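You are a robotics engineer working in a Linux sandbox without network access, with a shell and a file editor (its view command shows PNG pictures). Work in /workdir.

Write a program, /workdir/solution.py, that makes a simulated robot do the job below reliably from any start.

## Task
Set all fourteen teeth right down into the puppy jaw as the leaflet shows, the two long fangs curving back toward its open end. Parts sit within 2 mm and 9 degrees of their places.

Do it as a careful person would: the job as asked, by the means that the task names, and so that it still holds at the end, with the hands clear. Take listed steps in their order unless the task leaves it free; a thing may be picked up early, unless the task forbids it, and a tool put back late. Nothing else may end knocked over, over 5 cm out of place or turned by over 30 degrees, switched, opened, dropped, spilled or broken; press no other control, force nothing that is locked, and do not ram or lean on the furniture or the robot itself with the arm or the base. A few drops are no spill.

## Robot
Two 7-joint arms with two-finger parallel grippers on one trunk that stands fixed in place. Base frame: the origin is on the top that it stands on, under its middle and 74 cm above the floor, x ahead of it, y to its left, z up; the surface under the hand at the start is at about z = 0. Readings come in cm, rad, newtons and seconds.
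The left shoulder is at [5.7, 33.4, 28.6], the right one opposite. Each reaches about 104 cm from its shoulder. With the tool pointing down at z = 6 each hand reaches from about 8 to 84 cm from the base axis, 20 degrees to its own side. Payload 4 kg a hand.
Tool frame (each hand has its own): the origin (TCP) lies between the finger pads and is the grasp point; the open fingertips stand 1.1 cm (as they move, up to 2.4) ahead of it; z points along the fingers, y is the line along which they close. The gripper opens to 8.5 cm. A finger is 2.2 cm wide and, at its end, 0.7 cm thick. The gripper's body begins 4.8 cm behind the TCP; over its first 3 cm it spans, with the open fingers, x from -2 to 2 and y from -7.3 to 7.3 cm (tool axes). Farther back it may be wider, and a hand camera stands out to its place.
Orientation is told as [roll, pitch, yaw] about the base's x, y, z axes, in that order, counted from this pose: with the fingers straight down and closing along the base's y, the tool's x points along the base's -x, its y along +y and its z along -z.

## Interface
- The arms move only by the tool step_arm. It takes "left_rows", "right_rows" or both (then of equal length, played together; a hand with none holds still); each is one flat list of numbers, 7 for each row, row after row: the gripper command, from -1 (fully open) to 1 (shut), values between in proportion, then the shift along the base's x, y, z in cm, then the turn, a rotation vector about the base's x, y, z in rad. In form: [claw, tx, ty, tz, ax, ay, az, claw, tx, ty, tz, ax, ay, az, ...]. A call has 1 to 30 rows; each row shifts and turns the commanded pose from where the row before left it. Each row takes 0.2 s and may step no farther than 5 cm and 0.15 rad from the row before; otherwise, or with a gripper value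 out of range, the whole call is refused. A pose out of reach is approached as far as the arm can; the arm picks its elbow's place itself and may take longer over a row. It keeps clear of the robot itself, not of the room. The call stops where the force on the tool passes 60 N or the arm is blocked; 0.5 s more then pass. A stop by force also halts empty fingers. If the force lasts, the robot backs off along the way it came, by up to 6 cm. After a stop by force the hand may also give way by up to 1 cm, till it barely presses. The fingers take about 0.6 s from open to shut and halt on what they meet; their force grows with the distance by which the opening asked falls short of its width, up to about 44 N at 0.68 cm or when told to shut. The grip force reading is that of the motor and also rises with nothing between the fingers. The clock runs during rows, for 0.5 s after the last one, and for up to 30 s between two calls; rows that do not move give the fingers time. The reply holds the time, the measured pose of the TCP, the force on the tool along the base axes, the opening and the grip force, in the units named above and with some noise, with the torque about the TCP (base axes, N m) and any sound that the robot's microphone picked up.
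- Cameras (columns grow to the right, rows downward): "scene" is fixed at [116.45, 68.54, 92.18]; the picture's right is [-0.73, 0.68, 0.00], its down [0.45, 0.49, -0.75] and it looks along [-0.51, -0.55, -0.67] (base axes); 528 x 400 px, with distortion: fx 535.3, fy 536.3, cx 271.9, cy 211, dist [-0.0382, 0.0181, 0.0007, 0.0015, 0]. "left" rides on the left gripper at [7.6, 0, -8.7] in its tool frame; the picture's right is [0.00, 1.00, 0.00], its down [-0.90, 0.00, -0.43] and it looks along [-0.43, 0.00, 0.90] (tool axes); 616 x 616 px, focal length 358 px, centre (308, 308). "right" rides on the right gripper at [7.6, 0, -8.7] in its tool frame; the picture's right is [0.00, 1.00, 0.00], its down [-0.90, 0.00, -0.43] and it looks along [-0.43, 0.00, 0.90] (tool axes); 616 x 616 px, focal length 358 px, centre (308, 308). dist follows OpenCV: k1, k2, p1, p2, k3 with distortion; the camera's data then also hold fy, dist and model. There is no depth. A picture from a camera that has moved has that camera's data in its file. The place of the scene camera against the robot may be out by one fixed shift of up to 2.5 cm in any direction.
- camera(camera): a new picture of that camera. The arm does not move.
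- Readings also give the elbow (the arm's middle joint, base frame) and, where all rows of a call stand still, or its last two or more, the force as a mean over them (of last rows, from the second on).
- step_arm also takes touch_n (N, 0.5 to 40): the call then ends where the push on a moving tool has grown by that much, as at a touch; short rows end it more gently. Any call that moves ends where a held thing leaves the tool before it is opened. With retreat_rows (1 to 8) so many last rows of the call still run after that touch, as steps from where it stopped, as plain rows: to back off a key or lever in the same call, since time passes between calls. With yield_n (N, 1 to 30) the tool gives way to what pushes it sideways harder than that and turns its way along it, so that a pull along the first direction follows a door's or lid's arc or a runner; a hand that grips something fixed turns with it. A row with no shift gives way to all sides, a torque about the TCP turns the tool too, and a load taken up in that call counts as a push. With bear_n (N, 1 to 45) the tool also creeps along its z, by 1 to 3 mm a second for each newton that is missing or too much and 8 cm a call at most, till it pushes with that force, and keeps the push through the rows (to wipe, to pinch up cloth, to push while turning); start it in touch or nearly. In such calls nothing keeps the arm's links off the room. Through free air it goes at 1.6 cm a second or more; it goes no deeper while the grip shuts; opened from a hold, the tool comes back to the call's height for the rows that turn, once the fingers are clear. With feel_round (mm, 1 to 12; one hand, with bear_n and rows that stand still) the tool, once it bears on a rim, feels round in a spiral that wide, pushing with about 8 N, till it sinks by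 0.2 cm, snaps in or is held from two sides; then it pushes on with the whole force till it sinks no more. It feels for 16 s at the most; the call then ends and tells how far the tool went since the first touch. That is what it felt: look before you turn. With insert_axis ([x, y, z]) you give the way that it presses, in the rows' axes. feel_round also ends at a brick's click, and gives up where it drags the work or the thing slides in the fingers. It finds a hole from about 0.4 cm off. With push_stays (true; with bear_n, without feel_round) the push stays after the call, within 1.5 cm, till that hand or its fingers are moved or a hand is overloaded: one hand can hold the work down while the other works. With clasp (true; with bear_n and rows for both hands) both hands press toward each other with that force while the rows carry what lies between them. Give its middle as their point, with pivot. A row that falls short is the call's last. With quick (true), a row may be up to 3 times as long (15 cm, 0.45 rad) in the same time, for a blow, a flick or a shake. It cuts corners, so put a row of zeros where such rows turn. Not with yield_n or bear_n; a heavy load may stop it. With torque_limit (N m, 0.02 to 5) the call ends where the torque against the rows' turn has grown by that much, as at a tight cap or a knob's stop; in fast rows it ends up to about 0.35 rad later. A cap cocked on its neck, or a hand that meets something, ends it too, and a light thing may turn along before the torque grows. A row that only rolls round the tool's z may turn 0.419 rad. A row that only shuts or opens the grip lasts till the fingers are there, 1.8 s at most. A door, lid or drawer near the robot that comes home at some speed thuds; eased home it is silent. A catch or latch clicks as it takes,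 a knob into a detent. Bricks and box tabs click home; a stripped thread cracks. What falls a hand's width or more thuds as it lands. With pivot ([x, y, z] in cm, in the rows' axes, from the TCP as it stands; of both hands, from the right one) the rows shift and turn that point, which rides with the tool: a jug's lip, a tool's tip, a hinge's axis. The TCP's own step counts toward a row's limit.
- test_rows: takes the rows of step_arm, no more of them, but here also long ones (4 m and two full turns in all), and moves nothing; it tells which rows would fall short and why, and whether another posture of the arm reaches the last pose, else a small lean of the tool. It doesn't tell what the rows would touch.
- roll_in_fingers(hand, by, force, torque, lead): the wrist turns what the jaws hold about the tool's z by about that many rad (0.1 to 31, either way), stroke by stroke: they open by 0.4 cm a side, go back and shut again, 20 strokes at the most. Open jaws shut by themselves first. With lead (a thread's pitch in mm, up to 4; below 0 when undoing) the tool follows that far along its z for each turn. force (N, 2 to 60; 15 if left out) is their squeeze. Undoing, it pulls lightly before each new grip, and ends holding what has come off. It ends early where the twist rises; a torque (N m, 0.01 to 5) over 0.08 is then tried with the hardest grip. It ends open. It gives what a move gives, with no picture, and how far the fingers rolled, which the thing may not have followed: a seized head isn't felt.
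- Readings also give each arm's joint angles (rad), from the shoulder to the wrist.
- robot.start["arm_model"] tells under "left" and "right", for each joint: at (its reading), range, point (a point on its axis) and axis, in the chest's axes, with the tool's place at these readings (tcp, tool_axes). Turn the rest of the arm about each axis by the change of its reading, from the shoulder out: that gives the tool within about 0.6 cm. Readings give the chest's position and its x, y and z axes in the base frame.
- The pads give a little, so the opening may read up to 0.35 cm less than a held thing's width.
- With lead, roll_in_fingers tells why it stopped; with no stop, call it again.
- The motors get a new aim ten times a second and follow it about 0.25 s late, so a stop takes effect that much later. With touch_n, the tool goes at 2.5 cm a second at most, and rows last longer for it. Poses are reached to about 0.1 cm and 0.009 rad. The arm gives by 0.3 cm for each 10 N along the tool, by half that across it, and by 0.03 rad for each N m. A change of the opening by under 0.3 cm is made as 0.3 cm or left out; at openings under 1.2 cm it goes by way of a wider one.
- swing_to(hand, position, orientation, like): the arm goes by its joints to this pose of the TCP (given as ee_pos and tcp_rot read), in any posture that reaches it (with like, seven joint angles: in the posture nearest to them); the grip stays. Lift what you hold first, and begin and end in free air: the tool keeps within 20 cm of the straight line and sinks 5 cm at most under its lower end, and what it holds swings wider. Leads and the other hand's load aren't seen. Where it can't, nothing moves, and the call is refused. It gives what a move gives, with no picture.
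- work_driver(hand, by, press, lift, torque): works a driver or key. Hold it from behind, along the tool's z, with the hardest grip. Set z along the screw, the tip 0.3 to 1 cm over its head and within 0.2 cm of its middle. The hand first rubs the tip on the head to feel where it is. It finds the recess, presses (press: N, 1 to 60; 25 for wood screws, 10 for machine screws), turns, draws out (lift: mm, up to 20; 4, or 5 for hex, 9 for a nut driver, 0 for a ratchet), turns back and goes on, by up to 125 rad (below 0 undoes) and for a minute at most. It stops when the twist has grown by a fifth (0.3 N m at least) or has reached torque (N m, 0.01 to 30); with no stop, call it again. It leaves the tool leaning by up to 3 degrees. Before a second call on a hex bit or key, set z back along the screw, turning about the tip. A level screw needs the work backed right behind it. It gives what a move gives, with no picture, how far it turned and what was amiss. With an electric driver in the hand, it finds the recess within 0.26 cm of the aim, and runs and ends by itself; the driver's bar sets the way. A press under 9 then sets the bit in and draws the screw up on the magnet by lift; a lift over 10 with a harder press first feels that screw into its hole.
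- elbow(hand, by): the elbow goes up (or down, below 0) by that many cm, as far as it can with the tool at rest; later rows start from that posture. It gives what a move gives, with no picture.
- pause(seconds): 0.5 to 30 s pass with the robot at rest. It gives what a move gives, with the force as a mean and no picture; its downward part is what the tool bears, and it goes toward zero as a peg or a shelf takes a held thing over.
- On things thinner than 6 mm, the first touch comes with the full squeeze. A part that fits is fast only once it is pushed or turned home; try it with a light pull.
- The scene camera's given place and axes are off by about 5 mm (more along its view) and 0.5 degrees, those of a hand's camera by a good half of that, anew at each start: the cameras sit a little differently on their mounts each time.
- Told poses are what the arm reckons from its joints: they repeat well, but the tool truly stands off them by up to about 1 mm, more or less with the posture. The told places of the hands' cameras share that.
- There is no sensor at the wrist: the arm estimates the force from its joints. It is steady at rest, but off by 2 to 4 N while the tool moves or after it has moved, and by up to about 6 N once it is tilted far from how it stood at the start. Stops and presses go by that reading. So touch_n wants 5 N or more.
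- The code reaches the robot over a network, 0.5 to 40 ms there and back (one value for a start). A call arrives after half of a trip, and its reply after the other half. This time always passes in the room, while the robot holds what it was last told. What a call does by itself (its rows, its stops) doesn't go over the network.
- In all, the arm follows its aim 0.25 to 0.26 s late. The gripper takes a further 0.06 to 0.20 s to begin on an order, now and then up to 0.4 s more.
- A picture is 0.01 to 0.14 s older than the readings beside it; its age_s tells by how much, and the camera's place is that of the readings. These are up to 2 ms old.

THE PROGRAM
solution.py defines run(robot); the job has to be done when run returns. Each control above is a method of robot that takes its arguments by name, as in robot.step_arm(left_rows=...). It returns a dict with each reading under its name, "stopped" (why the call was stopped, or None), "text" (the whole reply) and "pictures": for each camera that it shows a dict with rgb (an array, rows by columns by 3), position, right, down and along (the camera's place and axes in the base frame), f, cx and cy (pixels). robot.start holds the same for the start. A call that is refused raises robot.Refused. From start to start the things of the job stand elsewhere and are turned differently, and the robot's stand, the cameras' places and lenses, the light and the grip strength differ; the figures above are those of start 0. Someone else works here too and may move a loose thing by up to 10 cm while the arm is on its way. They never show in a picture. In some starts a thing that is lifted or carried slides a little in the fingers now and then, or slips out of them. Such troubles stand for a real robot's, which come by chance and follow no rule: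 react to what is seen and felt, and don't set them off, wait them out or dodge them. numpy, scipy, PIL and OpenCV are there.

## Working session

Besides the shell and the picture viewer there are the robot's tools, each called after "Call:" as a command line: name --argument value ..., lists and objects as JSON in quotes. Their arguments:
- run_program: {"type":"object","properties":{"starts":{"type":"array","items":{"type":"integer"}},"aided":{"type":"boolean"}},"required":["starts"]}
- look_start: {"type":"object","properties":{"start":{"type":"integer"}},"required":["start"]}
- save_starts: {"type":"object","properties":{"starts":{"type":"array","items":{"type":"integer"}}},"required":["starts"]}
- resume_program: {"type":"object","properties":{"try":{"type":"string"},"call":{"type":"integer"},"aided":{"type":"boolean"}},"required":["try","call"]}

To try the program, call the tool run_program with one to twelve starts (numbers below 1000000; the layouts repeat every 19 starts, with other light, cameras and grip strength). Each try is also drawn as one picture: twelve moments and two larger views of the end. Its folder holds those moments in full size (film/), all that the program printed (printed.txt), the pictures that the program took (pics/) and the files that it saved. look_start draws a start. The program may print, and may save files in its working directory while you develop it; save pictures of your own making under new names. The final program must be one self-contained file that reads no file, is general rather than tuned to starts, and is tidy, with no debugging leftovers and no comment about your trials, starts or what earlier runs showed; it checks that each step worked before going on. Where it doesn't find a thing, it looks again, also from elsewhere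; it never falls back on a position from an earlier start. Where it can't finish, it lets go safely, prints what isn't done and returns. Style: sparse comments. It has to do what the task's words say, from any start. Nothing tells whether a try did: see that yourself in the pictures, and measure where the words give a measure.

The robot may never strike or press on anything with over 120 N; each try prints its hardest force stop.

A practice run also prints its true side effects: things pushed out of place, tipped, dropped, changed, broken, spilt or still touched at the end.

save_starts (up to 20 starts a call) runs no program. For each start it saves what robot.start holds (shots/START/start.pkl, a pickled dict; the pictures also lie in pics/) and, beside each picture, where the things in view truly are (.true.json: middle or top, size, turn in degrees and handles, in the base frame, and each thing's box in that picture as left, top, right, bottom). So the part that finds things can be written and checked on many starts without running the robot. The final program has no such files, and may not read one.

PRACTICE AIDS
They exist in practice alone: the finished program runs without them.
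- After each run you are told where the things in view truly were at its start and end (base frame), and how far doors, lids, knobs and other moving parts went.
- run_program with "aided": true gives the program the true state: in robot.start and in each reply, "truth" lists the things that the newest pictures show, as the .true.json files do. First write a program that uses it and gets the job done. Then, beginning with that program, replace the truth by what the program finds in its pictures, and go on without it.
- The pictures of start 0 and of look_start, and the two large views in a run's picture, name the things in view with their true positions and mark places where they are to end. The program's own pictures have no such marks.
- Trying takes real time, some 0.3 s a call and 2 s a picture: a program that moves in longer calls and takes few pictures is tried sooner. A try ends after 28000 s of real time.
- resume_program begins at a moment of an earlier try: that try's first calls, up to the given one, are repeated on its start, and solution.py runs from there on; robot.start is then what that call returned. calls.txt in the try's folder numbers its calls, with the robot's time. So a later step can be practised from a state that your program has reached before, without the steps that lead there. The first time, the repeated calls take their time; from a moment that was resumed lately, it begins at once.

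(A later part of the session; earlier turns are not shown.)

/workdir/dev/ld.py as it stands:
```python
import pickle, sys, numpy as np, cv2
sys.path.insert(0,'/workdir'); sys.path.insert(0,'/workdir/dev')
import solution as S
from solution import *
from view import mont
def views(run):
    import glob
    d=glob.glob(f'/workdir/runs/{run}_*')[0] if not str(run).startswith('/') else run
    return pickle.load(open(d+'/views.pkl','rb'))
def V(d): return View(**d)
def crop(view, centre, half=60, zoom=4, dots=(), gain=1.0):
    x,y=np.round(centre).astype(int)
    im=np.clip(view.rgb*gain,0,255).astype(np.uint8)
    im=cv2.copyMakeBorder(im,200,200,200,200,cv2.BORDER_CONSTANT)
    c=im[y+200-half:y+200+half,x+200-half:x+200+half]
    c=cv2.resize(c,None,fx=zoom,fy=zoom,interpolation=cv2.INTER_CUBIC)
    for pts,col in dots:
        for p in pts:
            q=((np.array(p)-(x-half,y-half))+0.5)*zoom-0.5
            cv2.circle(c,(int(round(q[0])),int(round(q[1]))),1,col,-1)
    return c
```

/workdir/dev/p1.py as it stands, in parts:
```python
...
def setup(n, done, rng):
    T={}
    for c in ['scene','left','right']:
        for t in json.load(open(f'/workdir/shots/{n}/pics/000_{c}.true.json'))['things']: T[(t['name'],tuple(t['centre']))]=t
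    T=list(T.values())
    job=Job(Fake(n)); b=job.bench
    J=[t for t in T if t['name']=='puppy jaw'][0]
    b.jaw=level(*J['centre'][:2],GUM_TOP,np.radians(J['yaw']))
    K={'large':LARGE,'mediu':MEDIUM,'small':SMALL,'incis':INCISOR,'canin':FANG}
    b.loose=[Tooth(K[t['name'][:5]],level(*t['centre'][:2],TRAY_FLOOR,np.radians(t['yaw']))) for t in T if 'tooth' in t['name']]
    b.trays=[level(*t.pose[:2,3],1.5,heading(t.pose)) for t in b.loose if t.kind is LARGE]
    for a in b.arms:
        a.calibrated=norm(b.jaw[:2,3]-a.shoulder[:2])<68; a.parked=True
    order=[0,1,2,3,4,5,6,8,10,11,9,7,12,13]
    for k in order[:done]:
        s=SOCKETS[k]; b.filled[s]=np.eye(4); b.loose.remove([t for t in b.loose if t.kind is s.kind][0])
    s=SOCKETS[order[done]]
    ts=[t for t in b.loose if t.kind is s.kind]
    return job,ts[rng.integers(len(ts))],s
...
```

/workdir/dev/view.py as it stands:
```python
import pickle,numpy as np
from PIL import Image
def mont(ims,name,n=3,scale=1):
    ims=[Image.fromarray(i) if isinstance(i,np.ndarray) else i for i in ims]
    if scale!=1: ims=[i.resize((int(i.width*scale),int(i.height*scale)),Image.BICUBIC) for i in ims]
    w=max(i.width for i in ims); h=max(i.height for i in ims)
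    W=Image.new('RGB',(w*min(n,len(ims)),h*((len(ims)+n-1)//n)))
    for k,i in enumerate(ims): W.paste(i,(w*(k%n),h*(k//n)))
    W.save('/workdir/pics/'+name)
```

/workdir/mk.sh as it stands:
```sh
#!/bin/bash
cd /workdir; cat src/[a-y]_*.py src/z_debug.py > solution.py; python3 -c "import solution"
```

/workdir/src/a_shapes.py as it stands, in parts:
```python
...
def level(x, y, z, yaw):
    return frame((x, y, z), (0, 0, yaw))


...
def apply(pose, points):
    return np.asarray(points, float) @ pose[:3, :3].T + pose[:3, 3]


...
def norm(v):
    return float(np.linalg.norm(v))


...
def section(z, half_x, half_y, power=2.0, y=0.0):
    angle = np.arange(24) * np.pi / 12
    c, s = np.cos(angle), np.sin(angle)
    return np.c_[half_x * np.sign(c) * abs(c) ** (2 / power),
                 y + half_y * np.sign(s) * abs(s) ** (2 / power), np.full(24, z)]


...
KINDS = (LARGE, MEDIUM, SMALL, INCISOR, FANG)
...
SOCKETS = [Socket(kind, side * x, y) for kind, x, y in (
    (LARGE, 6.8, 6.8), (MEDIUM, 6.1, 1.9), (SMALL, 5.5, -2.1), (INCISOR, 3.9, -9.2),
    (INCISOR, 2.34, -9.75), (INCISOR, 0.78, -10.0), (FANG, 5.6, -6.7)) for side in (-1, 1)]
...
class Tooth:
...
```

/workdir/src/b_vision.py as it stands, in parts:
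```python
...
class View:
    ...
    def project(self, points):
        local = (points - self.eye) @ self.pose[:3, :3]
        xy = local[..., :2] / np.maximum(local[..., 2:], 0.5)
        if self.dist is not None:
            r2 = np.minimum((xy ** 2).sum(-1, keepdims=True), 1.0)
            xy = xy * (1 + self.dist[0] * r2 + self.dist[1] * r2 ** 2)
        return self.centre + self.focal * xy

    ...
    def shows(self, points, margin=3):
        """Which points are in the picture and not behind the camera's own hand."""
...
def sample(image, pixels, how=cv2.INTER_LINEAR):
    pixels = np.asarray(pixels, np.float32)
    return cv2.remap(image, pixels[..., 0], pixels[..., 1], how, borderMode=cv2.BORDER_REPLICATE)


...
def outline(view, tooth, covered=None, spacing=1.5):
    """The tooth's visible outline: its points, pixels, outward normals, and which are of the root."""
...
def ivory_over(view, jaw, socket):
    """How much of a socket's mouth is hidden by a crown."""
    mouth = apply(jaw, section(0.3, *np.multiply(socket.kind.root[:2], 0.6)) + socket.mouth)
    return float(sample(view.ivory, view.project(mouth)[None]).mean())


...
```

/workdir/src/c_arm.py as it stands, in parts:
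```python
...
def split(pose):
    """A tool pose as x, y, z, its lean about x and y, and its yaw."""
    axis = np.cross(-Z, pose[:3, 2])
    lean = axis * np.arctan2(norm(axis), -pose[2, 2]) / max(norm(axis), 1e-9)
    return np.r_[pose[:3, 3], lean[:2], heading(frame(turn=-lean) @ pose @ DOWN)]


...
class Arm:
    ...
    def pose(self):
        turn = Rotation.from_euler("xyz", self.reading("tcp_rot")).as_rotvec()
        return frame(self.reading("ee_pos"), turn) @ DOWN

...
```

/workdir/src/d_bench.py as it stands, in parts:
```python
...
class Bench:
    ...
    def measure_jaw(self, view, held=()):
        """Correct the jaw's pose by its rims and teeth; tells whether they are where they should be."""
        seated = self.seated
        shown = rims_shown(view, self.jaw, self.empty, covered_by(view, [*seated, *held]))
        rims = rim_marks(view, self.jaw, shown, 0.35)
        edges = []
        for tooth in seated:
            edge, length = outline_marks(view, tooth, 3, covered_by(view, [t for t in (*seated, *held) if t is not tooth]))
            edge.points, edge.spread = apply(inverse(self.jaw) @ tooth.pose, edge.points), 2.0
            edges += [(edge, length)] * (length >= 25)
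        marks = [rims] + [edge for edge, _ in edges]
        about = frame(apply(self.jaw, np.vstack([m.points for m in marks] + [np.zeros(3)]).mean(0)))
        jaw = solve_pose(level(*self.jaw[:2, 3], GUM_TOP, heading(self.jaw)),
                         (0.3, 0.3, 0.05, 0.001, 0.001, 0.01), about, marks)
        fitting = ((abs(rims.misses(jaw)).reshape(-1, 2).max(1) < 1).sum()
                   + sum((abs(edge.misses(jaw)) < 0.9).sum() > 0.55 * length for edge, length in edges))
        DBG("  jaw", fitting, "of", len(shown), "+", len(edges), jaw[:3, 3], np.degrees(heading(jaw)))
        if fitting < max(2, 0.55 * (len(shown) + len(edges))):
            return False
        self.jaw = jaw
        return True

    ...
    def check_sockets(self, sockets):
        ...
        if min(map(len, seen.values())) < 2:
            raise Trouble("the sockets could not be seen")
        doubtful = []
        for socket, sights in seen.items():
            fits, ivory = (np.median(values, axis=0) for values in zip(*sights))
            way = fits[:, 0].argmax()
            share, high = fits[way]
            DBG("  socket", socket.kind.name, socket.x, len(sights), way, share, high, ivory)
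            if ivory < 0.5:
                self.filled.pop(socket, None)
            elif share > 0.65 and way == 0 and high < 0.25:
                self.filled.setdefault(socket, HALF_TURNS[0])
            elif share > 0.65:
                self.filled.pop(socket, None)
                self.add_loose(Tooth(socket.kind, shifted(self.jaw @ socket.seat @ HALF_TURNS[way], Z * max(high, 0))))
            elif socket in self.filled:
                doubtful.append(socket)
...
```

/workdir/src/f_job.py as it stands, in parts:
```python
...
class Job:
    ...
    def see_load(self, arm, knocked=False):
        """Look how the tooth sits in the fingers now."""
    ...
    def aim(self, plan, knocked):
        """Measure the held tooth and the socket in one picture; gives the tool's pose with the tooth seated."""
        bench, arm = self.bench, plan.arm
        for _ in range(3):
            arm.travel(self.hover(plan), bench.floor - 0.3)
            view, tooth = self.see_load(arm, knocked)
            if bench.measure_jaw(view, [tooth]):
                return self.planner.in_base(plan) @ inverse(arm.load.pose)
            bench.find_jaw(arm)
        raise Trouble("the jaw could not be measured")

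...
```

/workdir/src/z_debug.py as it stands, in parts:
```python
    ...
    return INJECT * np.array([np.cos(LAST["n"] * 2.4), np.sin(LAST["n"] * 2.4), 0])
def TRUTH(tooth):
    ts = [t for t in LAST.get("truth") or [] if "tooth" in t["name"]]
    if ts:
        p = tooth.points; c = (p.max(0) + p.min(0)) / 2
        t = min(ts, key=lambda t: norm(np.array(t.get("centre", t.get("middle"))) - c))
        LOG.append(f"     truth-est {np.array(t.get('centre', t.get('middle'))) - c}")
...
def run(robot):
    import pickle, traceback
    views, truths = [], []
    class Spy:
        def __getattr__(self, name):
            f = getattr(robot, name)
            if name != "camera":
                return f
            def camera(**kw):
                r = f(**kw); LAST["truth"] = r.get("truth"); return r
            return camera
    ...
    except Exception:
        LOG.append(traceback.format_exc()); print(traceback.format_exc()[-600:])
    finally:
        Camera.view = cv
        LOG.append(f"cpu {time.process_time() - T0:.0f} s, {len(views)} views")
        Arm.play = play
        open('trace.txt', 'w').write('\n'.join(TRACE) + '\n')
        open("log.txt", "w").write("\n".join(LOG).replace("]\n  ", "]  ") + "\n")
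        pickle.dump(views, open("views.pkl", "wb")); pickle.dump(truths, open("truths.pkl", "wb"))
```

```bash
cd /workdir && grep -h calibrate runs/017_*/log.txt | sed -e 's/array//g' | cut -c1-140; cd dev; python3 - <<'E'
from ld import *
vs=views('/workdir/runs/017_start25')
out=[]
for i,j in ((62,(38.93,4.31,4.38,-23.46)),(75,(38.87,4.31,4.31,-23.48)),(77,(38.93,4.37,4.31,-23.30))):
    v=V(vs[i]); jaw=level(*j[:3],np.radians(j[3]))
    dots=[]
    for s in SOCKETS[:12]:
        _,px,_,_=outline(v,Tooth(s.kind,jaw@s.seat),spacing=5); dots.append((px,(0,255,0)))
    print(vs[i]['gains'])
    out.append(crop(v,(308,250),half=250,zoom=1,dots=dots,gain=1.2))
cv2.imwrite('/workdir/pics/f1.png',np.hstack(out)[...,::-1])
E
```

```text
calibrate left [12, 14, 13, 14] (([-0.08,  0.36,  0.29]), ([ 0.04, -0.22, -0.2 ]), ([50.7 ,  5.18,  4.4 ]), 104.48610655683245)
calibrate right [13, 14, 14, 14] (([ 0.16, -0.19, -0.26]), ([-0.07,  0.03, -0.02]), ([50.59,  5.28,  4.4 ]), 104.56967700710341)
calibrate left [12, 14, 14, 14] (([-0.  , -0.06, -0.44]), ([ 0.28,  0.26, -0.03]), ([46.74,  6.46,  4.4 ]), 100.54562281952009)
calibrate right [12, 14, 14, 14] (([0.16, 0.08, 0.32]), ([-0.05, -0.47, -0.1 ]), ([46.67,  6.5 ,  4.41]), 100.79897114209703)
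calibrate left [12, 11, 12, 12] (([-0.01,  0.16, -0.57]), ([-0.16, -0.  ,  0.14]), ([47.83, -4.35,  4.39]), 92.21510154782425)
calibrate right [14, 14, 13, 14] (([-0.06,  0.23, -0.23]), ([ 0.  , -0.19, -0.1 ]), ([47.92, -4.37,  4.4 ]), 92.50764161707505)
calibrate left [12, 14, 13, 14] (([ 0.1 ,  0.25, -0.53]), ([0.45, 0.24, 0.06]), ([45.94, -3.69,  4.39]), 99.8843875876808)
calibrate right [14, 14, 13, 14] (([ 0.11, -0.03,  0.37]), ([-0.01, -0.08,  0.05]), ([45.88, -3.65,  4.41]), 99.69628773581374)
calibrate left [14, 14, 13, 14] (([-0.44, -0.08, -0.09]), ([-0.35, -0.19,  0.01]), ([45.23, -3.79,  4.4 ]), 72.89044850630081)
calibrate right [14, 14, 14, 13] (([-0.01,  0.23, -0.2 ]), ([ 0.22, -0.28, -0.01]), ([45.14, -3.93,  4.39]), 72.91159746115427)
calibrate left [11, 14, 13, 14] (([0.19, 0.17, 0.08]), ([ 0.25, -0.06, -0.15]), ([45.14,  6.7 ,  4.4 ]), 80.8901495958704)
calibrate right [14, 14, 13, 14] (([ 0.17,  0.2 , -0.36]), ([0.24, 0.12, 0.04]), ([45.07,  6.74,  4.39]), 81.02245999208155)
calibrate left [13, 13, 11, 14] (([-0.22,  0.06,  0.64]), ([-0.44,  0.02,  0.19]), ([38.8 ,  4.34,  4.41]), -23.833104842130492)
calibrate right [13, 14, 12, 14] (([ 0.08, -0.09,  0.12]), ([-0.04, -0.28,  0.04]), ([38.96,  4.36,  4.4 ]), -23.425647334535547)
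calibrate left [13, 14, 12, 14] (([ 0.09,  0.12, -0.64]), ([0.78, 0.45, 0.18]), ([53.35, -5.74,  4.39]), 98.78060414759207)
calibrate right [14, 14, 13, 14] (([ 0.24, -0.2 , -0.36]), ([-0.3 ,  0.16,  0.04]), ([53.28, -5.68,  4.4 ]), 98.92186944959596)
[0.95 1.   1.04]
[0.95 1.   1.04]
[0.95 1.   1.04]
```

View /workdir/pics/f1.png

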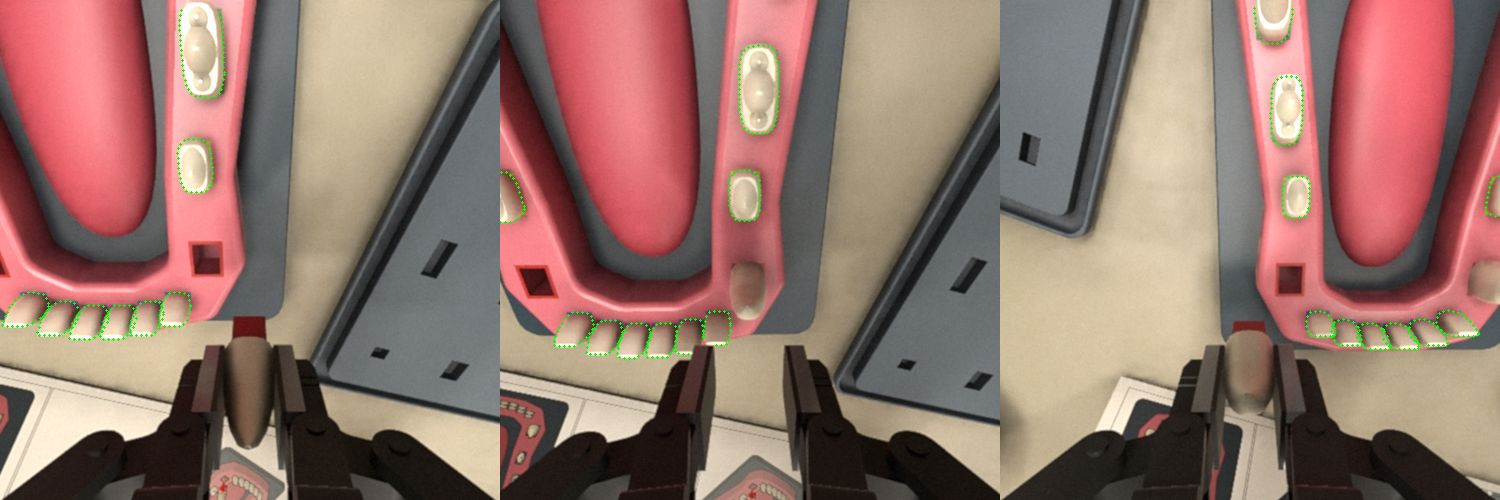

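```bash
cd /workdir/dev; cat > s1.py <<'E'
from ld import *
import glob
occ=[];emp=[]
for run in sorted(glob.glob('/workdir/runs/017_*')):
    vs=views(run); T=pickle.load(open(run+'/truths.pkl','rb'))
    o=[];e=[]
    for d,t in zip(vs,T):
        if d['tool'] is None or not t or d['tool'][2,3]<12.9: continue
        J=[x for x in t if x['name']=='puppy jaw']
        if not J: continue
        jaw=level(*J[0]['centre'][:2],4.4,np.radians(J[0]['yaw'])); v=V(d)
        teeth=[np.array(x['centre']) for x in t if 'tooth' in x['name']]
        if any(c[2]>7 for c in teeth): continue
        for s in SOCKETS:
            m=apply(jaw,section(0.3,*np.multiply(s.kind.root[:2],0.6))+s.mouth)
            if not v.shows(m,8).all(): continue
            px=sample(v.rgb,v.project(m)[None])[0]+4
            val=np.median(px[:,1]/px[:,0]),np.median(px[:,1]),ivory_over(v,jaw,s),KINDS.index(s.kind)
            (o if any(norm(c[:2]-m.mean(0)[:2])<0.7 for c in teeth) else e).append(val)
    o=np.array(o);e=np.array(e)
    print(run[-8:],len(o),len(e),'occ g/r',np.percentile(o[:,0],(0,2,10)),'g',np.percentile(o[:,1],(0,2,10)).round(),'| empty g/r',np.percentile(e[:,0],(90,98,100)),'g',np.percentile(e[:,1],(90,98,100)).round())
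E
python3 s1.py
```

```text
_start13 144 175 occ g/r [0.74 0.81 0.85] g [102. 114. 127.] | empty g/r [0.78 0.86 0.89] g [110. 145. 182.]
_start14 147 183 occ g/r [0.74 0.79 0.83] g [ 69.  96. 111.] | empty g/r [0.74 0.81 0.91] g [ 96. 118. 142.]
_start15 142 192 occ g/r [0.78 0.81 0.84] g [ 86. 119. 152.] | empty g/r [0.75 0.84 0.89] g [142. 171. 180.]
_start16 300 224 occ g/r [0.74 0.78 0.85] g [ 76. 103. 123.] | empty g/r [0.71 0.82 0.93] g [ 91. 134. 174.]
_start17 144 184 occ g/r [0.73 0.8  0.84] g [ 76. 112. 136.] | empty g/r [0.75 0.88 0.99] g [155. 202. 251.]
_start18 150 177 occ g/r [0.75 0.79 0.84] g [ 59.  92. 111.] | empty g/r [0.74 0.78 0.83] g [ 97. 109. 125.]
_start25 495 192 occ g/r [0.71 0.75 0.79] g [66. 87. 99.] | empty g/r [0.83 0.93 0.95] g [ 92. 116. 124.]
_start29 149 189 occ g/r [0.77 0.8  0.85] g [64. 77. 98.] | empty g/r [0.72 0.8  0.87] g [ 96. 105. 122.]
```

```bash
cd /workdir; grep -h " socket " runs/016_*/log.txt runs/017_start16/log.txt runs/017_start25/log.txt | python3 -c "
import sys,numpy as np
r=[l.split() for l in sys.stdin]
a=np.array([[float(x) for x in l[-3:]] for l in r]); k=[l[1] for l in r]
np.set_printoptions(precision=2,suppress=True)
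for name in ('large','medium','small','incisor','fang'):
    b=a[[x==name for x in k]]
    lo=b[b[:,2]<0.5]; hi=b[b[:,2]>=0.5]
    print(name,'low ivory n',len(lo),'share',np.sort(lo[:,0])[-5:],'iv',np.sort(lo[:,2])[-5:],'| high n',len(hi),'share',np.sort(hi[:,0])[:5],'iv',np.sort(hi[:,2])[:4])
"; cat runs/017_*/log.txt | grep -o "jaw [0-9]* of [0-9]* + [0-9]*" | awk '{r=$2/($4+$6); b=int(r*10); h[b]++} END{for(i=0;i<=10;i++) printf "%d:%d ", i, h[i]; print ""}'
```

```text
large low ivory n 4 share [0.49 0.51 0.54 0.57] iv [0. 0. 0. 0.] | high n 32 share [0.7  0.71 0.73 0.74 0.76] iv [0.98 0.98 1.   1.  ]
medium low ivory n 10 share [0.47 0.47 0.47 0.49 0.5 ] iv [0.07 0.07 0.08 0.08 0.08] | high n 26 share [0.7  0.7  0.71 0.72 0.72] iv [0.97 1.   1.   1.  ]
small low ivory n 20 share [0.46 0.46 0.47 0.5  0.52] iv [0. 0. 0. 0. 0.] | high n 16 share [0.7  0.72 0.73 0.76 0.76] iv [0.98 1.   1.   1.  ]
incisor low ivory n 60 share [0.63 0.63 0.64 0.66 0.69] iv [0. 0. 0. 0. 0.] | high n 50 share [0.71 0.8  0.8  0.8  0.81] iv [0.56 0.6  0.64 0.67]
fang low ivory n 25 share [0.37 0.39 0.39 0.84 0.85] iv [0.   0.   0.   0.38 0.44] | high n 11 share [0.78 0.81 0.82 0.85 0.86] iv [0.58 0.59 0.6  0.61]
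0:0 1:1 2:0 3:2 4:4 5:13 6:18 7:37 8:51 9:73 10:116 
```

```bash
cd /workdir && python3 - <<'E'
def sub(f, a, b):
    t=open(f).read()
    assert t.count(a)==1, (f,a,t.count(a))
    open(f,'w').write(t.replace(a,b))
f='src/d_bench.py'
sub(f,"            if ivory < 0.5:","            if ivory < 0.2 and share < 0.75:")
sub(f,"> 0.55 * length for edge","> 0.5 * length for edge")
sub(f,"max(2, 0.55 * (len(shown)","max(2, 0.4 * (len(shown)")
sub('src/f_job.py','''            view, tooth = self.see_load(arm, knocked)
''','''            RECORD(self, plan, knocked)
            view, tooth = self.see_load(arm, knocked)
''')
f='src/z_debug.py'
sub(f,'''def TRUTH(tooth):''','''RECORDS = []
VIEWS = []
def RECORD(job, plan, knocked):
    b = job.bench
    RECORDS.append(dict(view=len(VIEWS), knocked=knocked, held=plan.arm.load.pose.copy(), jaw=b.jaw.copy(), socket=SOCKETS.index(plan.socket), goal=plan.goal,
        filled=[(SOCKETS.index(s), f) for s, f in b.filled.items()], arm=plan.arm.name))
def TRUTH(tooth):''')
sub(f,"p = tooth.points; c = (p.max(0) + p.min(0)) / 2","p = tooth.kind.points; c = apply(tooth.pose, (p.max(0) + p.min(0)) / 2)")
sub(f,"views, truths = [], []","views, truths = VIEWS, []")
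sub(f,'''pickle.dump(truths, open("truths.pkl", "wb"))''','''pickle.dump(truths, open("truths.pkl", "wb")); pickle.dump(RECORDS, open("records.pkl", "wb"))''')
E
./mk.sh; du -sh runs; df -h /workdir | tail -1
```

```text
6.4G	runs
/dev/vda        252G  8.1G   74G  10% /
```

Call:
run_program --starts '[25,16,24,20,21,22]' --aided true

```text
start 25: the program ran to its end; ended at 574 s after 427 calls; force stops 0; side effects: none; picture: runs/018_start25/film.png
truly, at the start (base frame, cm): puppy jaw middle [38.8, 4.2, 2.2], turned -24.0 degrees; incisor tooth middle [62.3, -18.4, 2.6], turned 140.0 degrees; incisor tooth middle [48.2, -16.4, 2.6], turned 140.0 degrees; incisor tooth middle [62.5, -8.8, 2.6], turned 140.0 degrees; canine tooth middle [52.7, -20.4, 4.1], turned 140.0 degrees; small cheek tooth middle [67.1, -12.6, 2.6], turned 140.0 degrees; medium cheek tooth middle [53.1, -10.7, 2.8], turned 140.0 degrees; large cheek tooth middle [57.7, -14.5, 2.9], turned 140.0 degrees; incisor tooth middle [30.3, 23.9, 2.6], turned 135.0 degrees; incisor tooth middle [20.8, 22.8, 2.6], turned 135.0 degrees; incisor tooth middle [11.2, 21.6, 2.6], turned 135.0 degrees; canine tooth middle [21.7, 32.2, 4.1], turned 135.0 degrees; small cheek tooth middle [19.8, 13.2, 2.6], turned 135.0 degrees; medium cheek tooth middle [26.1, 28.1, 2.8], turned 135.0 degrees; large cheek tooth middle [16.5, 27.0, 2.9], turned 135.0 degrees; puppy jaw leaflet middle [25.6, -23.8, 13.3], turned 138.0 degrees
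truly, at the end (base frame, cm): puppy jaw middle [38.8, 4.2, 2.2], turned -24.0 degrees; incisor tooth middle [35.5, -5.1, 4.7], turned 156.0 degrees; incisor tooth middle [38.7, -5.6, 4.7], turned 156.0 degrees; incisor tooth middle [37.0, -5.5, 4.7], turned 156.0 degrees; canine tooth middle [41.3, -3.9, 5.8], turned -24.0 degrees; small cheek tooth middle [43.0, 0.2, 4.7], turned 156.0 degrees; medium cheek tooth middle [45.1, 3.6, 4.9], turned 157.0 degrees; large cheek tooth middle [47.7, 7.8, 5.0], turned 156.0 degrees; incisor tooth middle [32.8, -3.6, 4.7], turned 156.0 degrees; incisor tooth middle [34.0, -4.5, 4.7], turned 157.0 degrees; incisor tooth middle [31.5, -2.5, 4.7], turned 156.0 degrees; canine tooth middle [31.0, 0.6, 5.8], turned -24.0 degrees; small cheek tooth middle [32.9, 4.6, 4.7], turned 157.0 degrees; medium cheek tooth middle [33.9, 8.5, 4.9], turned 156.0 degrees; large cheek tooth middle [35.3, 13.3, 5.0], turned 156.0 degrees

start 16: the program ran to its end; ended at 541 s after 369 calls; force stops 0; side effects: none; picture: runs/018_start16/film.png
truly, at the start (base frame, cm): puppy jaw middle [46.0, -3.7, 2.2], turned 100.0 degrees; incisor tooth middle [47.9, -33.7, 2.6], turned 89.0 degrees; incisor tooth middle [40.7, -21.6, 2.6], turned 89.0 degrees; incisor tooth middle [55.6, -27.9, 2.6], turned 89.0 degrees; canine tooth middle [40.4, -27.6, 4.1], turned 89.0 degrees; small cheek tooth middle [55.4, -33.9, 2.6], turned 89.0 degrees; medium cheek tooth middle [48.2, -21.7, 2.8], turned 89.0 degrees; large cheek tooth middle [48.1, -27.7, 2.9], turned 89.0 degrees; incisor tooth middle [55.7, 14.0, 2.6], turned 89.0 degrees; incisor tooth middle [48.3, 20.1, 2.6], turned 89.0 degrees; incisor tooth middle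 [40.8, 26.2, 2.6], turned 89.0 degrees; canine tooth middle [55.7, 26.0, 4.1], turned 89.0 degrees; small cheek tooth middle [40.7, 14.2, 2.6], turned 89.0 degrees; medium cheek tooth middle [55.8, 20.0, 2.8], turned 89.0 degrees; large cheek tooth middle [48.3, 26.1, 2.9], turned 89.0 degrees; puppy jaw parts tray middle [48.3, 20.1, 0.8], turned 89.0 degrees
truly, at the end (base frame, cm): puppy jaw middle [46.0, -3.7, 2.2], turned 100.0 degrees; incisor tooth middle [55.9, -2.8, 4.7], turned 100.0 degrees; incisor tooth middle [55.7, -5.9, 4.7], turned 100.0 degrees; incisor tooth middle [56.0, -4.4, 4.7], turned 100.0 degrees; canine tooth middle [53.3, -8.1, 5.8], turned 99.0 degrees; small cheek tooth middle [48.9, -8.7, 4.7], turned 100.0 degrees; medium cheek tooth middle [45.1, -10.0, 4.9], turned 100.0 degrees; large cheek tooth middle [40.4, -11.5, 5.0], turned 100.0 degrees; incisor tooth middle [55.7, -1.2, 4.7], turned 100.0 degrees; incisor tooth middle [55.1, 0.2, 4.7], turned 99.0 degrees; incisor tooth middle [54.4, 1.7, 4.7], turned 99.0 degrees; canine tooth middle [51.4, 2.9, 5.8], turned 100.0 degrees; small cheek tooth middle [47.1, 2.1, 4.7], turned 100.0 degrees; medium cheek tooth middle [43.1, 2.0, 4.9], turned 99.0 degrees; large cheek tooth middle [38.1, 1.8, 5.0], turned 99.0 degrees; teal t-shirt middle [46.6, -64.6, 4.6], its own corners (two of the hem, then the upper outer ends) [[50.9, -54.8, 0.2], [49.0, -58.0, 0.1], [42.6, -55.0, 3.0], [44.1, -55.0, 0.4]], the middle of its top edge [44.5, -70.5, 7.9], 13% lying open

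start 24: the program ran to its end; ended at 489 s after 351 calls; force stops 0; side effects: none; picture: runs/018_start24/film.png
truly, at the start (base frame, cm): puppy jaw middle [60.7, 27.1, 2.2], turned 46.0 degrees; incisor tooth middle [37.8, 5.1, 2.6], turned 35.0 degrees; incisor tooth middle [43.2, 18.1, 2.6], turned 35.0 degrees; incisor tooth middle [47.0, 2.4, 2.6], turned 35.0 degrees; canine tooth middle [38.2, 14.8, 4.1], turned 35.0 degrees; small cheek tooth middle [42.1, -1.0, 2.6], turned 35.0 degrees; medium cheek tooth middle [47.5, 12.0, 2.8], turned 35.0 degrees; large cheek tooth middle [42.6, 8.5, 2.9], turned 35.0 degrees; incisor tooth middle [77.7, 32.9, 2.6], turned 42.0 degrees; incisor tooth middle [77.1, 42.4, 2.6], turned 42.0 degrees; incisor tooth middle [76.5, 52.0, 2.6], turned 42.0 degrees; canine tooth middle [86.5, 41.0, 4.1], turned 42.0 degrees; small cheek tooth middle [67.6, 44.0, 2.6], turned 42.0 degrees; medium cheek tooth middle [82.2, 36.9, 2.8], turned 42.0 degrees; large cheek tooth middle [81.6, 46.5, 2.9], turned 42.0 degrees; puppy jaw leaflet middle [38.6, 49.5, 13.3], turned 40.0 degrees
truly, at the end (base frame, cm): puppy jaw middle [60.7, 27.1, 2.2], turned 46.0 degrees; incisor tooth middle [67.3, 19.7, 4.7], turned 46.0 degrees; incisor tooth middle [64.6, 18.0, 4.7], turned 45.0 degrees; incisor tooth middle [66.0, 18.7, 4.7], turned 46.0 degrees; canine tooth middle [61.5, 18.6, 5.8], turned 46.0 degrees; small cheek tooth middle [58.4, 21.8, 4.7], turned 46.0 degrees; medium cheek tooth middle [55.1, 24.2, 4.9], turned 46.0 degrees; large cheek tooth middle [51.0, 27.0, 5.0], turned 47.0 degrees; incisor tooth middle [68.4, 20.8, 4.7], turned 45.0 degrees; incisor tooth middle [69.3, 22.1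, 4.7], turned 45.0 degrees; incisor tooth middle [69.9, 23.6, 4.7], turned -134.0 degrees; canine tooth middle [69.2, 26.7, 5.8], turned 46.0 degrees; small cheek tooth middle [66.0, 29.7, 4.7], turned 46.0 degrees; medium cheek tooth middle [63.5, 32.9, 4.9], turned 46.0 degrees; large cheek tooth middle [60.5, 36.8, 5.0], turned 46.0 degrees; puppy jaw leaflet middle [38.6, 49.5, 13.3], turned 40.0 degrees

start 20: the program ran to its end; ended at 560 s after 372 calls; force stops 0; side effects: none; picture: runs/018_start20/film.png
truly, at the start (base frame, cm): puppy jaw middle [52.1, -5.4, 2.2], turned 91.0 degrees; incisor tooth middle [49.7, -36.9, 2.6], turned 91.0 degrees; incisor tooth middle [41.9, -25.1, 2.6], turned 91.0 degrees; incisor tooth middle [57.0, -30.7, 2.6], turned 91.0 degrees; canine tooth middle [41.9, -31.1, 4.1], turned 91.0 degrees; small cheek tooth middle [57.2, -36.7, 2.6], turned 91.0 degrees; medium cheek tooth middle [49.4, -24.9, 2.8], turned 91.0 degrees; large cheek tooth middle [49.5, -30.9, 2.9], turned 91.0 degrees; incisor tooth middle [50.2, 12.6, 2.6], turned 66.0 degrees; incisor tooth middle [45.8, 21.1, 2.6], turned 66.0 degrees; incisor tooth middle [41.3, 29.6, 2.6], turned 66.0 degrees; canine tooth middle [54.9, 23.6, 4.1], turned 66.0 degrees; small cheek tooth middle [36.5, 18.6, 2.6], turned 66.0 degrees; medium cheek tooth middle [52.7, 18.0, 2.8], turned 66.0 degrees; large cheek tooth middle [48.2, 26.6, 2.9], turned 66.0 degrees; puppy jaw parts tray middle [45.8, 21.1, 0.8], turned 66.0 degrees
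truly, at the end (base frame, cm): puppy jaw middle [52.1, -5.4, 2.2], turned 91.0 degrees; incisor tooth middle [62.0, -5.9, 4.7], turned 91.0 degrees; incisor tooth middle [61.7, -2.8, 4.7], turned 91.0 degrees; incisor tooth middle [62.0, -4.4, 4.7], turned 91.0 degrees; canine tooth middle [58.7, -10.8, 5.8], turned 91.0 degrees; small cheek tooth middle [54.2, -10.8, 4.7], turned 92.0 degrees; medium cheek tooth middle [50.3, -11.5, 4.9], turned 91.0 degrees; large cheek tooth middle [45.4, -12.3, 5.0], turned 91.0 degrees; incisor tooth middle [61.2, -1.3, 4.7], turned 91.0 degrees; incisor tooth middle [61.8, -7.5, 4.7], turned 91.0 degrees; incisor tooth middle [61.3, -9.1, 4.7], turned 91.0 degrees; canine tooth middle [58.4, 0.4, 5.8], turned 92.0 degrees; small cheek tooth middle [54.0, 0.2, 4.7], turned 90.0 degrees; medium cheek tooth middle [50.0, 0.7, 4.9], turned 90.0 degrees; large cheek tooth middle [45.1, 1.3, 5.0], turned 90.0 degrees; teal t-shirt middle [46.6, -64.6, 4.6], its own corners (two of the hem, then the upper outer ends) [[50.9, -54.8, 0.2], [49.0, -58.0, 0.1], [42.6, -55.0, 3.0], [44.1, -55.0, 0.4]], the middle of its top edge [44.5, -70.5, 7.9], 13% lying open

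start 21: the program ran to its end; ended at 739 s after 492 calls; force stops 1, the hardest at 63 N; side effects: none; picture: runs/018_start21/film.png
truly, at the start (base frame, cm): puppy jaw middle [43.2, 3.3, 2.2], turned 90.0 degrees; incisor tooth middle [46.4, -25.6, 2.6], turned 85.0 degrees; incisor tooth middle [39.9, -13.1, 2.6], turned 85.0 degrees; incisor tooth middle [54.3, -20.3, 2.6], turned 85.0 degrees; canine tooth middle [39.2, -19.0, 4.1], turned 85.0 degrees; small cheek tooth middle [53.8, -26.3, 2.6], turned 85.0 degrees; medium cheek tooth middle [47.4, -13.7, 2.8], turned 85.0 degrees; large cheek tooth middle [46.9, -19.7, 2.9], turned 85.0 degrees; incisor tooth middle [53.8, 29.7, 2.6], turned 93.0 degrees; incisor tooth middle [46.0, 35.3, 2.6], turned 93.0 degrees; incisor tooth middle [38.2, 40.9, 2.6], turned 93.0 degrees; canine tooth middle [53.0, 41.6, 4.1], turned 93.0 degrees; small cheek tooth middle [38.8, 28.9, 2.6], turned 93.0 degrees; medium cheek tooth middle [53.5, 35.6, 2.8], turned 93.0 degrees; large cheek tooth middle [45.7, 41.2, 2.9], turned 93.0 degrees; puppy jaw parts tray middle [46.0, 35.3, 0.8], turned 93.0 degrees
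truly, at the end (base frame, cm): puppy jaw middle [43.2, 3.3, 2.2], turned 90.0 degrees; incisor tooth middle [53.1, 2.6, 4.7], turned 90.0 degrees; incisor tooth middle [52.4, -0.5, 4.7], turned 90.0 degrees; incisor tooth middle [52.9, 1.0, 4.7], turned 90.0 degrees; canine tooth middle [49.7, -2.3, 5.8], turned 90.0 degrees; small cheek tooth middle [45.2, -2.2, 4.7], turned 90.0 degrees; medium cheek tooth middle [41.3, -2.9, 4.9], turned 90.0 degrees; large cheek tooth middle [36.4, -3.6, 5.0], turned 91.0 degrees; incisor tooth middle [53.1, 4.1, 4.7], turned 90.0 degrees; incisor tooth middle [52.9, 5.7, 4.7], turned 90.0 degrees; incisor tooth middle [52.3, 7.2, 4.7], turned 90.0 degrees; canine tooth middle [49.6, 8.9, 5.8], turned 90.0 degrees; small cheek tooth middle [45.2, 8.8, 4.7], turned 90.0 degrees; medium cheek tooth middle [41.2, 9.4, 4.9], turned 91.0 degrees; large cheek tooth middle [36.3, 10.0, 5.0], turned 90.0 degrees; teal t-shirt middle [46.6, -54.6, 4.6], its own corners (two of the hem, then the upper outer ends) [[50.9, -44.8, 0.2], [49.0, -48.0, 0.1], [42.6, -45.0, 3.0], [44.1, -45.0, 0.4]], the middle of its top edge [44.5, -60.5, 7.9], 13% lying open

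start 22: the program ran to its end; ended at 649 s after 446 calls; force stops 0; side effects: none; picture: runs/018_start22/film.png
truly, at the start (base frame, cm): puppy jaw middle [51.5, -5.1, 2.2], turned 77.0 degrees; incisor tooth middle [44.3, -36.5, 2.6], turned 84.0 degrees; incisor tooth middle [38.1, -23.7, 2.6], turned 84.0 degrees; incisor tooth middle [52.4, -31.3, 2.6], turned 84.0 degrees; canine tooth middle [37.3, -29.7, 4.1], turned 84.0 degrees; small cheek tooth middle [51.7, -37.3, 2.6], turned 84.0 degrees; medium cheek tooth middle [45.6, -24.5, 2.8], turned 84.0 degrees; large cheek tooth middle [44.9, -30.5, 2.9], turned 84.0 degrees; incisor tooth middle [54.9, 14.0, 2.6], turned 86.0 degrees; incisor tooth middle [47.9, 20.6, 2.6], turned 86.0 degrees; incisor tooth middle [40.9, 27.1, 2.6], turned 86.0 degrees; canine tooth middle [55.7, 26.0, 4.1], turned 86.0 degrees; small cheek tooth middle [40.0, 15.2, 2.6], turned 86.0 degrees; medium cheek tooth middle [55.4, 20.0, 2.8], turned 86.0 degrees; large cheek tooth middle [48.4, 26.6, 2.9], turned 86.0 degrees; puppy jaw parts tray middle [47.9, 20.6, 0.8], turned 86.0 degrees
truly, at the end (base frame, cm): puppy jaw middle [51.5, -5.1, 2.2], turned 77.0 degrees; incisor tooth middle [61.0, -8.1, 4.7], turned 77.0 degrees; incisor tooth middle [59.5, -10.9, 4.7], turned 76.0 degrees; incisor tooth middle [60.4, -9.6, 4.7], turned 78.0 degrees; canine tooth middle [56.6, -12.0, 5.8], turned 77.0 degrees; small cheek tooth middle [52.2, -10.9, 4.7], turned 77.0 degrees; medium cheek tooth middle [48.2, -10.6, 4.9], turned 77.0 degrees; large cheek tooth middle [43.3, -10.2, 5.0], turned 77.0 degrees; incisor tooth middle [61.4, -6.6, 4.7], turned 77.0 degrees; incisor tooth middle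 [61.5, -5.0, 4.7], turned 78.0 degrees; incisor tooth middle [61.3, -3.4, 4.7], turned 77.0 degrees; canine tooth middle [59.1, -1.1, 5.8], turned 77.0 degrees; small cheek tooth middle [54.7, -0.2, 4.7], turned 78.0 degrees; medium cheek tooth middle [51.0, 1.2, 4.9], turned 77.0 degrees; large cheek tooth middle [46.4, 3.0, 5.0], turned 77.0 degrees; teal t-shirt middle [46.6, -64.6, 4.6], its own corners (two of the hem, then the upper outer ends) [[50.9, -54.8, 0.2], [49.0, -58.0, 0.1], [42.6, -55.0, 3.0], [44.1, -55.0, 0.4]], the middle of its top edge [44.5, -70.5, 7.9], 13% lying open
```

```bash
cd /workdir; python3 dev/tab.py '018_*' | cut -c1-260
```

```text
== 018_start16 14 tray, margin 0.14 14 seated; final 14 (3.0, 0.77, 0.04, 0.89) ['cpu 24 s, 61 views'] 
== 018_start20 14 tray, margin 0.09 14 seated; final 14 (3.0, 0.77, 0.07, 0.95) ['cpu 21 s, 61 views'] 
  fan 54 55 56 57 58 1.85 [-0.01 0.03 -0.02] [-0.54 -0.44 -0.54] 0.42 T [-0.12 -0.11 -0.02] in [0.02 0.05 0.04] seat 0.01 0.92 1.00   
== 018_start21 20 tray, margin 0.01 14 seated; final 14 (4.0, 0.85, 0.05, 0.89) ['cpu 37 s, 94 views'] 
  lar 18 19 20 0.80 [ 0.05 -0.14 1.36] [ 0.58 0.84 -0.61] 0.86 T [-0.09 -0. -0.34] in [ 0.11 -0.03 0.44] seat 0.08 0.97 1.00   
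  med 21 22 23 24 1.48 [-0.06 -0.02 0.21] [ 0.35 -0.42 0.09] 0.86 1.48 [-0.02 -0.03 0.02] [-1.05 -0.12 0.04] 0.82 T [0.05 0. 0.24] [ 0.06 -0.01 0.19] in [-0. -0.06 1.2 ] [-0.05 0.02 -0.18] seat 0.01 0.92 1.00   
  fan 52 53 54 55 56 1.82 [ 0.02 0.02 -0.3 ] [-0.4 -0.5 -0.18] 0.64 1.82 [-0.15 -0.02 0.35] [ 0.42 0.22 -0.07] 0.81 1.82 [-0.01 -0.01 0.06] [ 0.04 0.44 -0.03] 0.89 T [-0.28 -0.04 -0.25] [-0.04 0.01 0.1 ] [-0.03 -0.03 0.17] in  seat  !! stopped in row 8 (left h
== 018_start22 23 tray, margin 0.04 14 seated; final 14 (4.0, 0.75, 0.03, 0.77) ['cpu 29 s, 83 views'] 
  inc 33 34 35 36 37 1.21 [-0.01 -0.01 -0.2 ] [-1.5 -0.3 0.1] 0.81 1.21 [-0.12 0.03 0.1 ] [ 1.2 -1.44 -0.09] 0.87 1.21 [-0.02 -0.02 0.02] [0.17 0.06 0.02] 0.88 T [ 0.12 -0.13 -0.16] [ 0.02 -0. -0.1 ] [ 0.05 -0. -0.08] in  seat   TROUBLE the fingers have no roo
  inc 55 56 57 1.21 [ 0.04 -0.06 0.28] [-0.56 0.47 0.18] 0.80 T [0.13 0.02 0.18] in [ 0.01 -0.05 -0.17] seat -0.05 0.90 1.00   
== 018_start24 14 tray, margin 0.15 14 seated; final 14 (3.0, 0.85, 0.06, 0.92) ['cpu 16 s, 57 views'] 
  inc 44 45 46 1.20 [-0.12 -0.03 0.26] [-0.35 -0.59 -0. ] 0.86 T [-0.03 -0. 0.17] in [ 0.04 0. -0.14] seat -0.04 0.83 0.99   
== 018_start25 14 tray, margin 0.11 14 seated; final 14 (4.0, 0.72, 0.1, 0.46) ['cpu 25 s, 69 views'] 
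  first: TROUBLE the jaw's rims could not be measured
  lar 20 21 22 1.68 [-0.12 0.02 0.26] [ 0.07 -1.36 0.06] 0.64 T [-0.18 0.03 -0.01] in [ 0.02 -0. 0.01] seat 0.04 0.94 1.00   
  fan 56 57 58 59 60 1.85 [-0.03 0.02 0.27] [ 0.03 -0.93 0.09] 0.84 1.85 [ 0.04 0.01 -0.02] [-0. 1.31 0.05] 0.82 1.85 [-0.03 -0.03 0.01] [ 0.13 -0.12 0.04] 0.85 1.85 [ 0.03 0.06 -0. ] [-0.11 -0.9 -0.19] 0.84 T [-0.06 0.3 0.3 ] [-0.06 0.34 0.33] [-0.07 0.31 0.3
  fan 62 63 64 65 66 1.85 [0.05 0.06 0.36] [-0.13 0.13 0.04] 0.71 T [-0.11 0.14 0.37] in [-0.05 -0.05 -0.25] seat -0.07 0.94 0.47   
```

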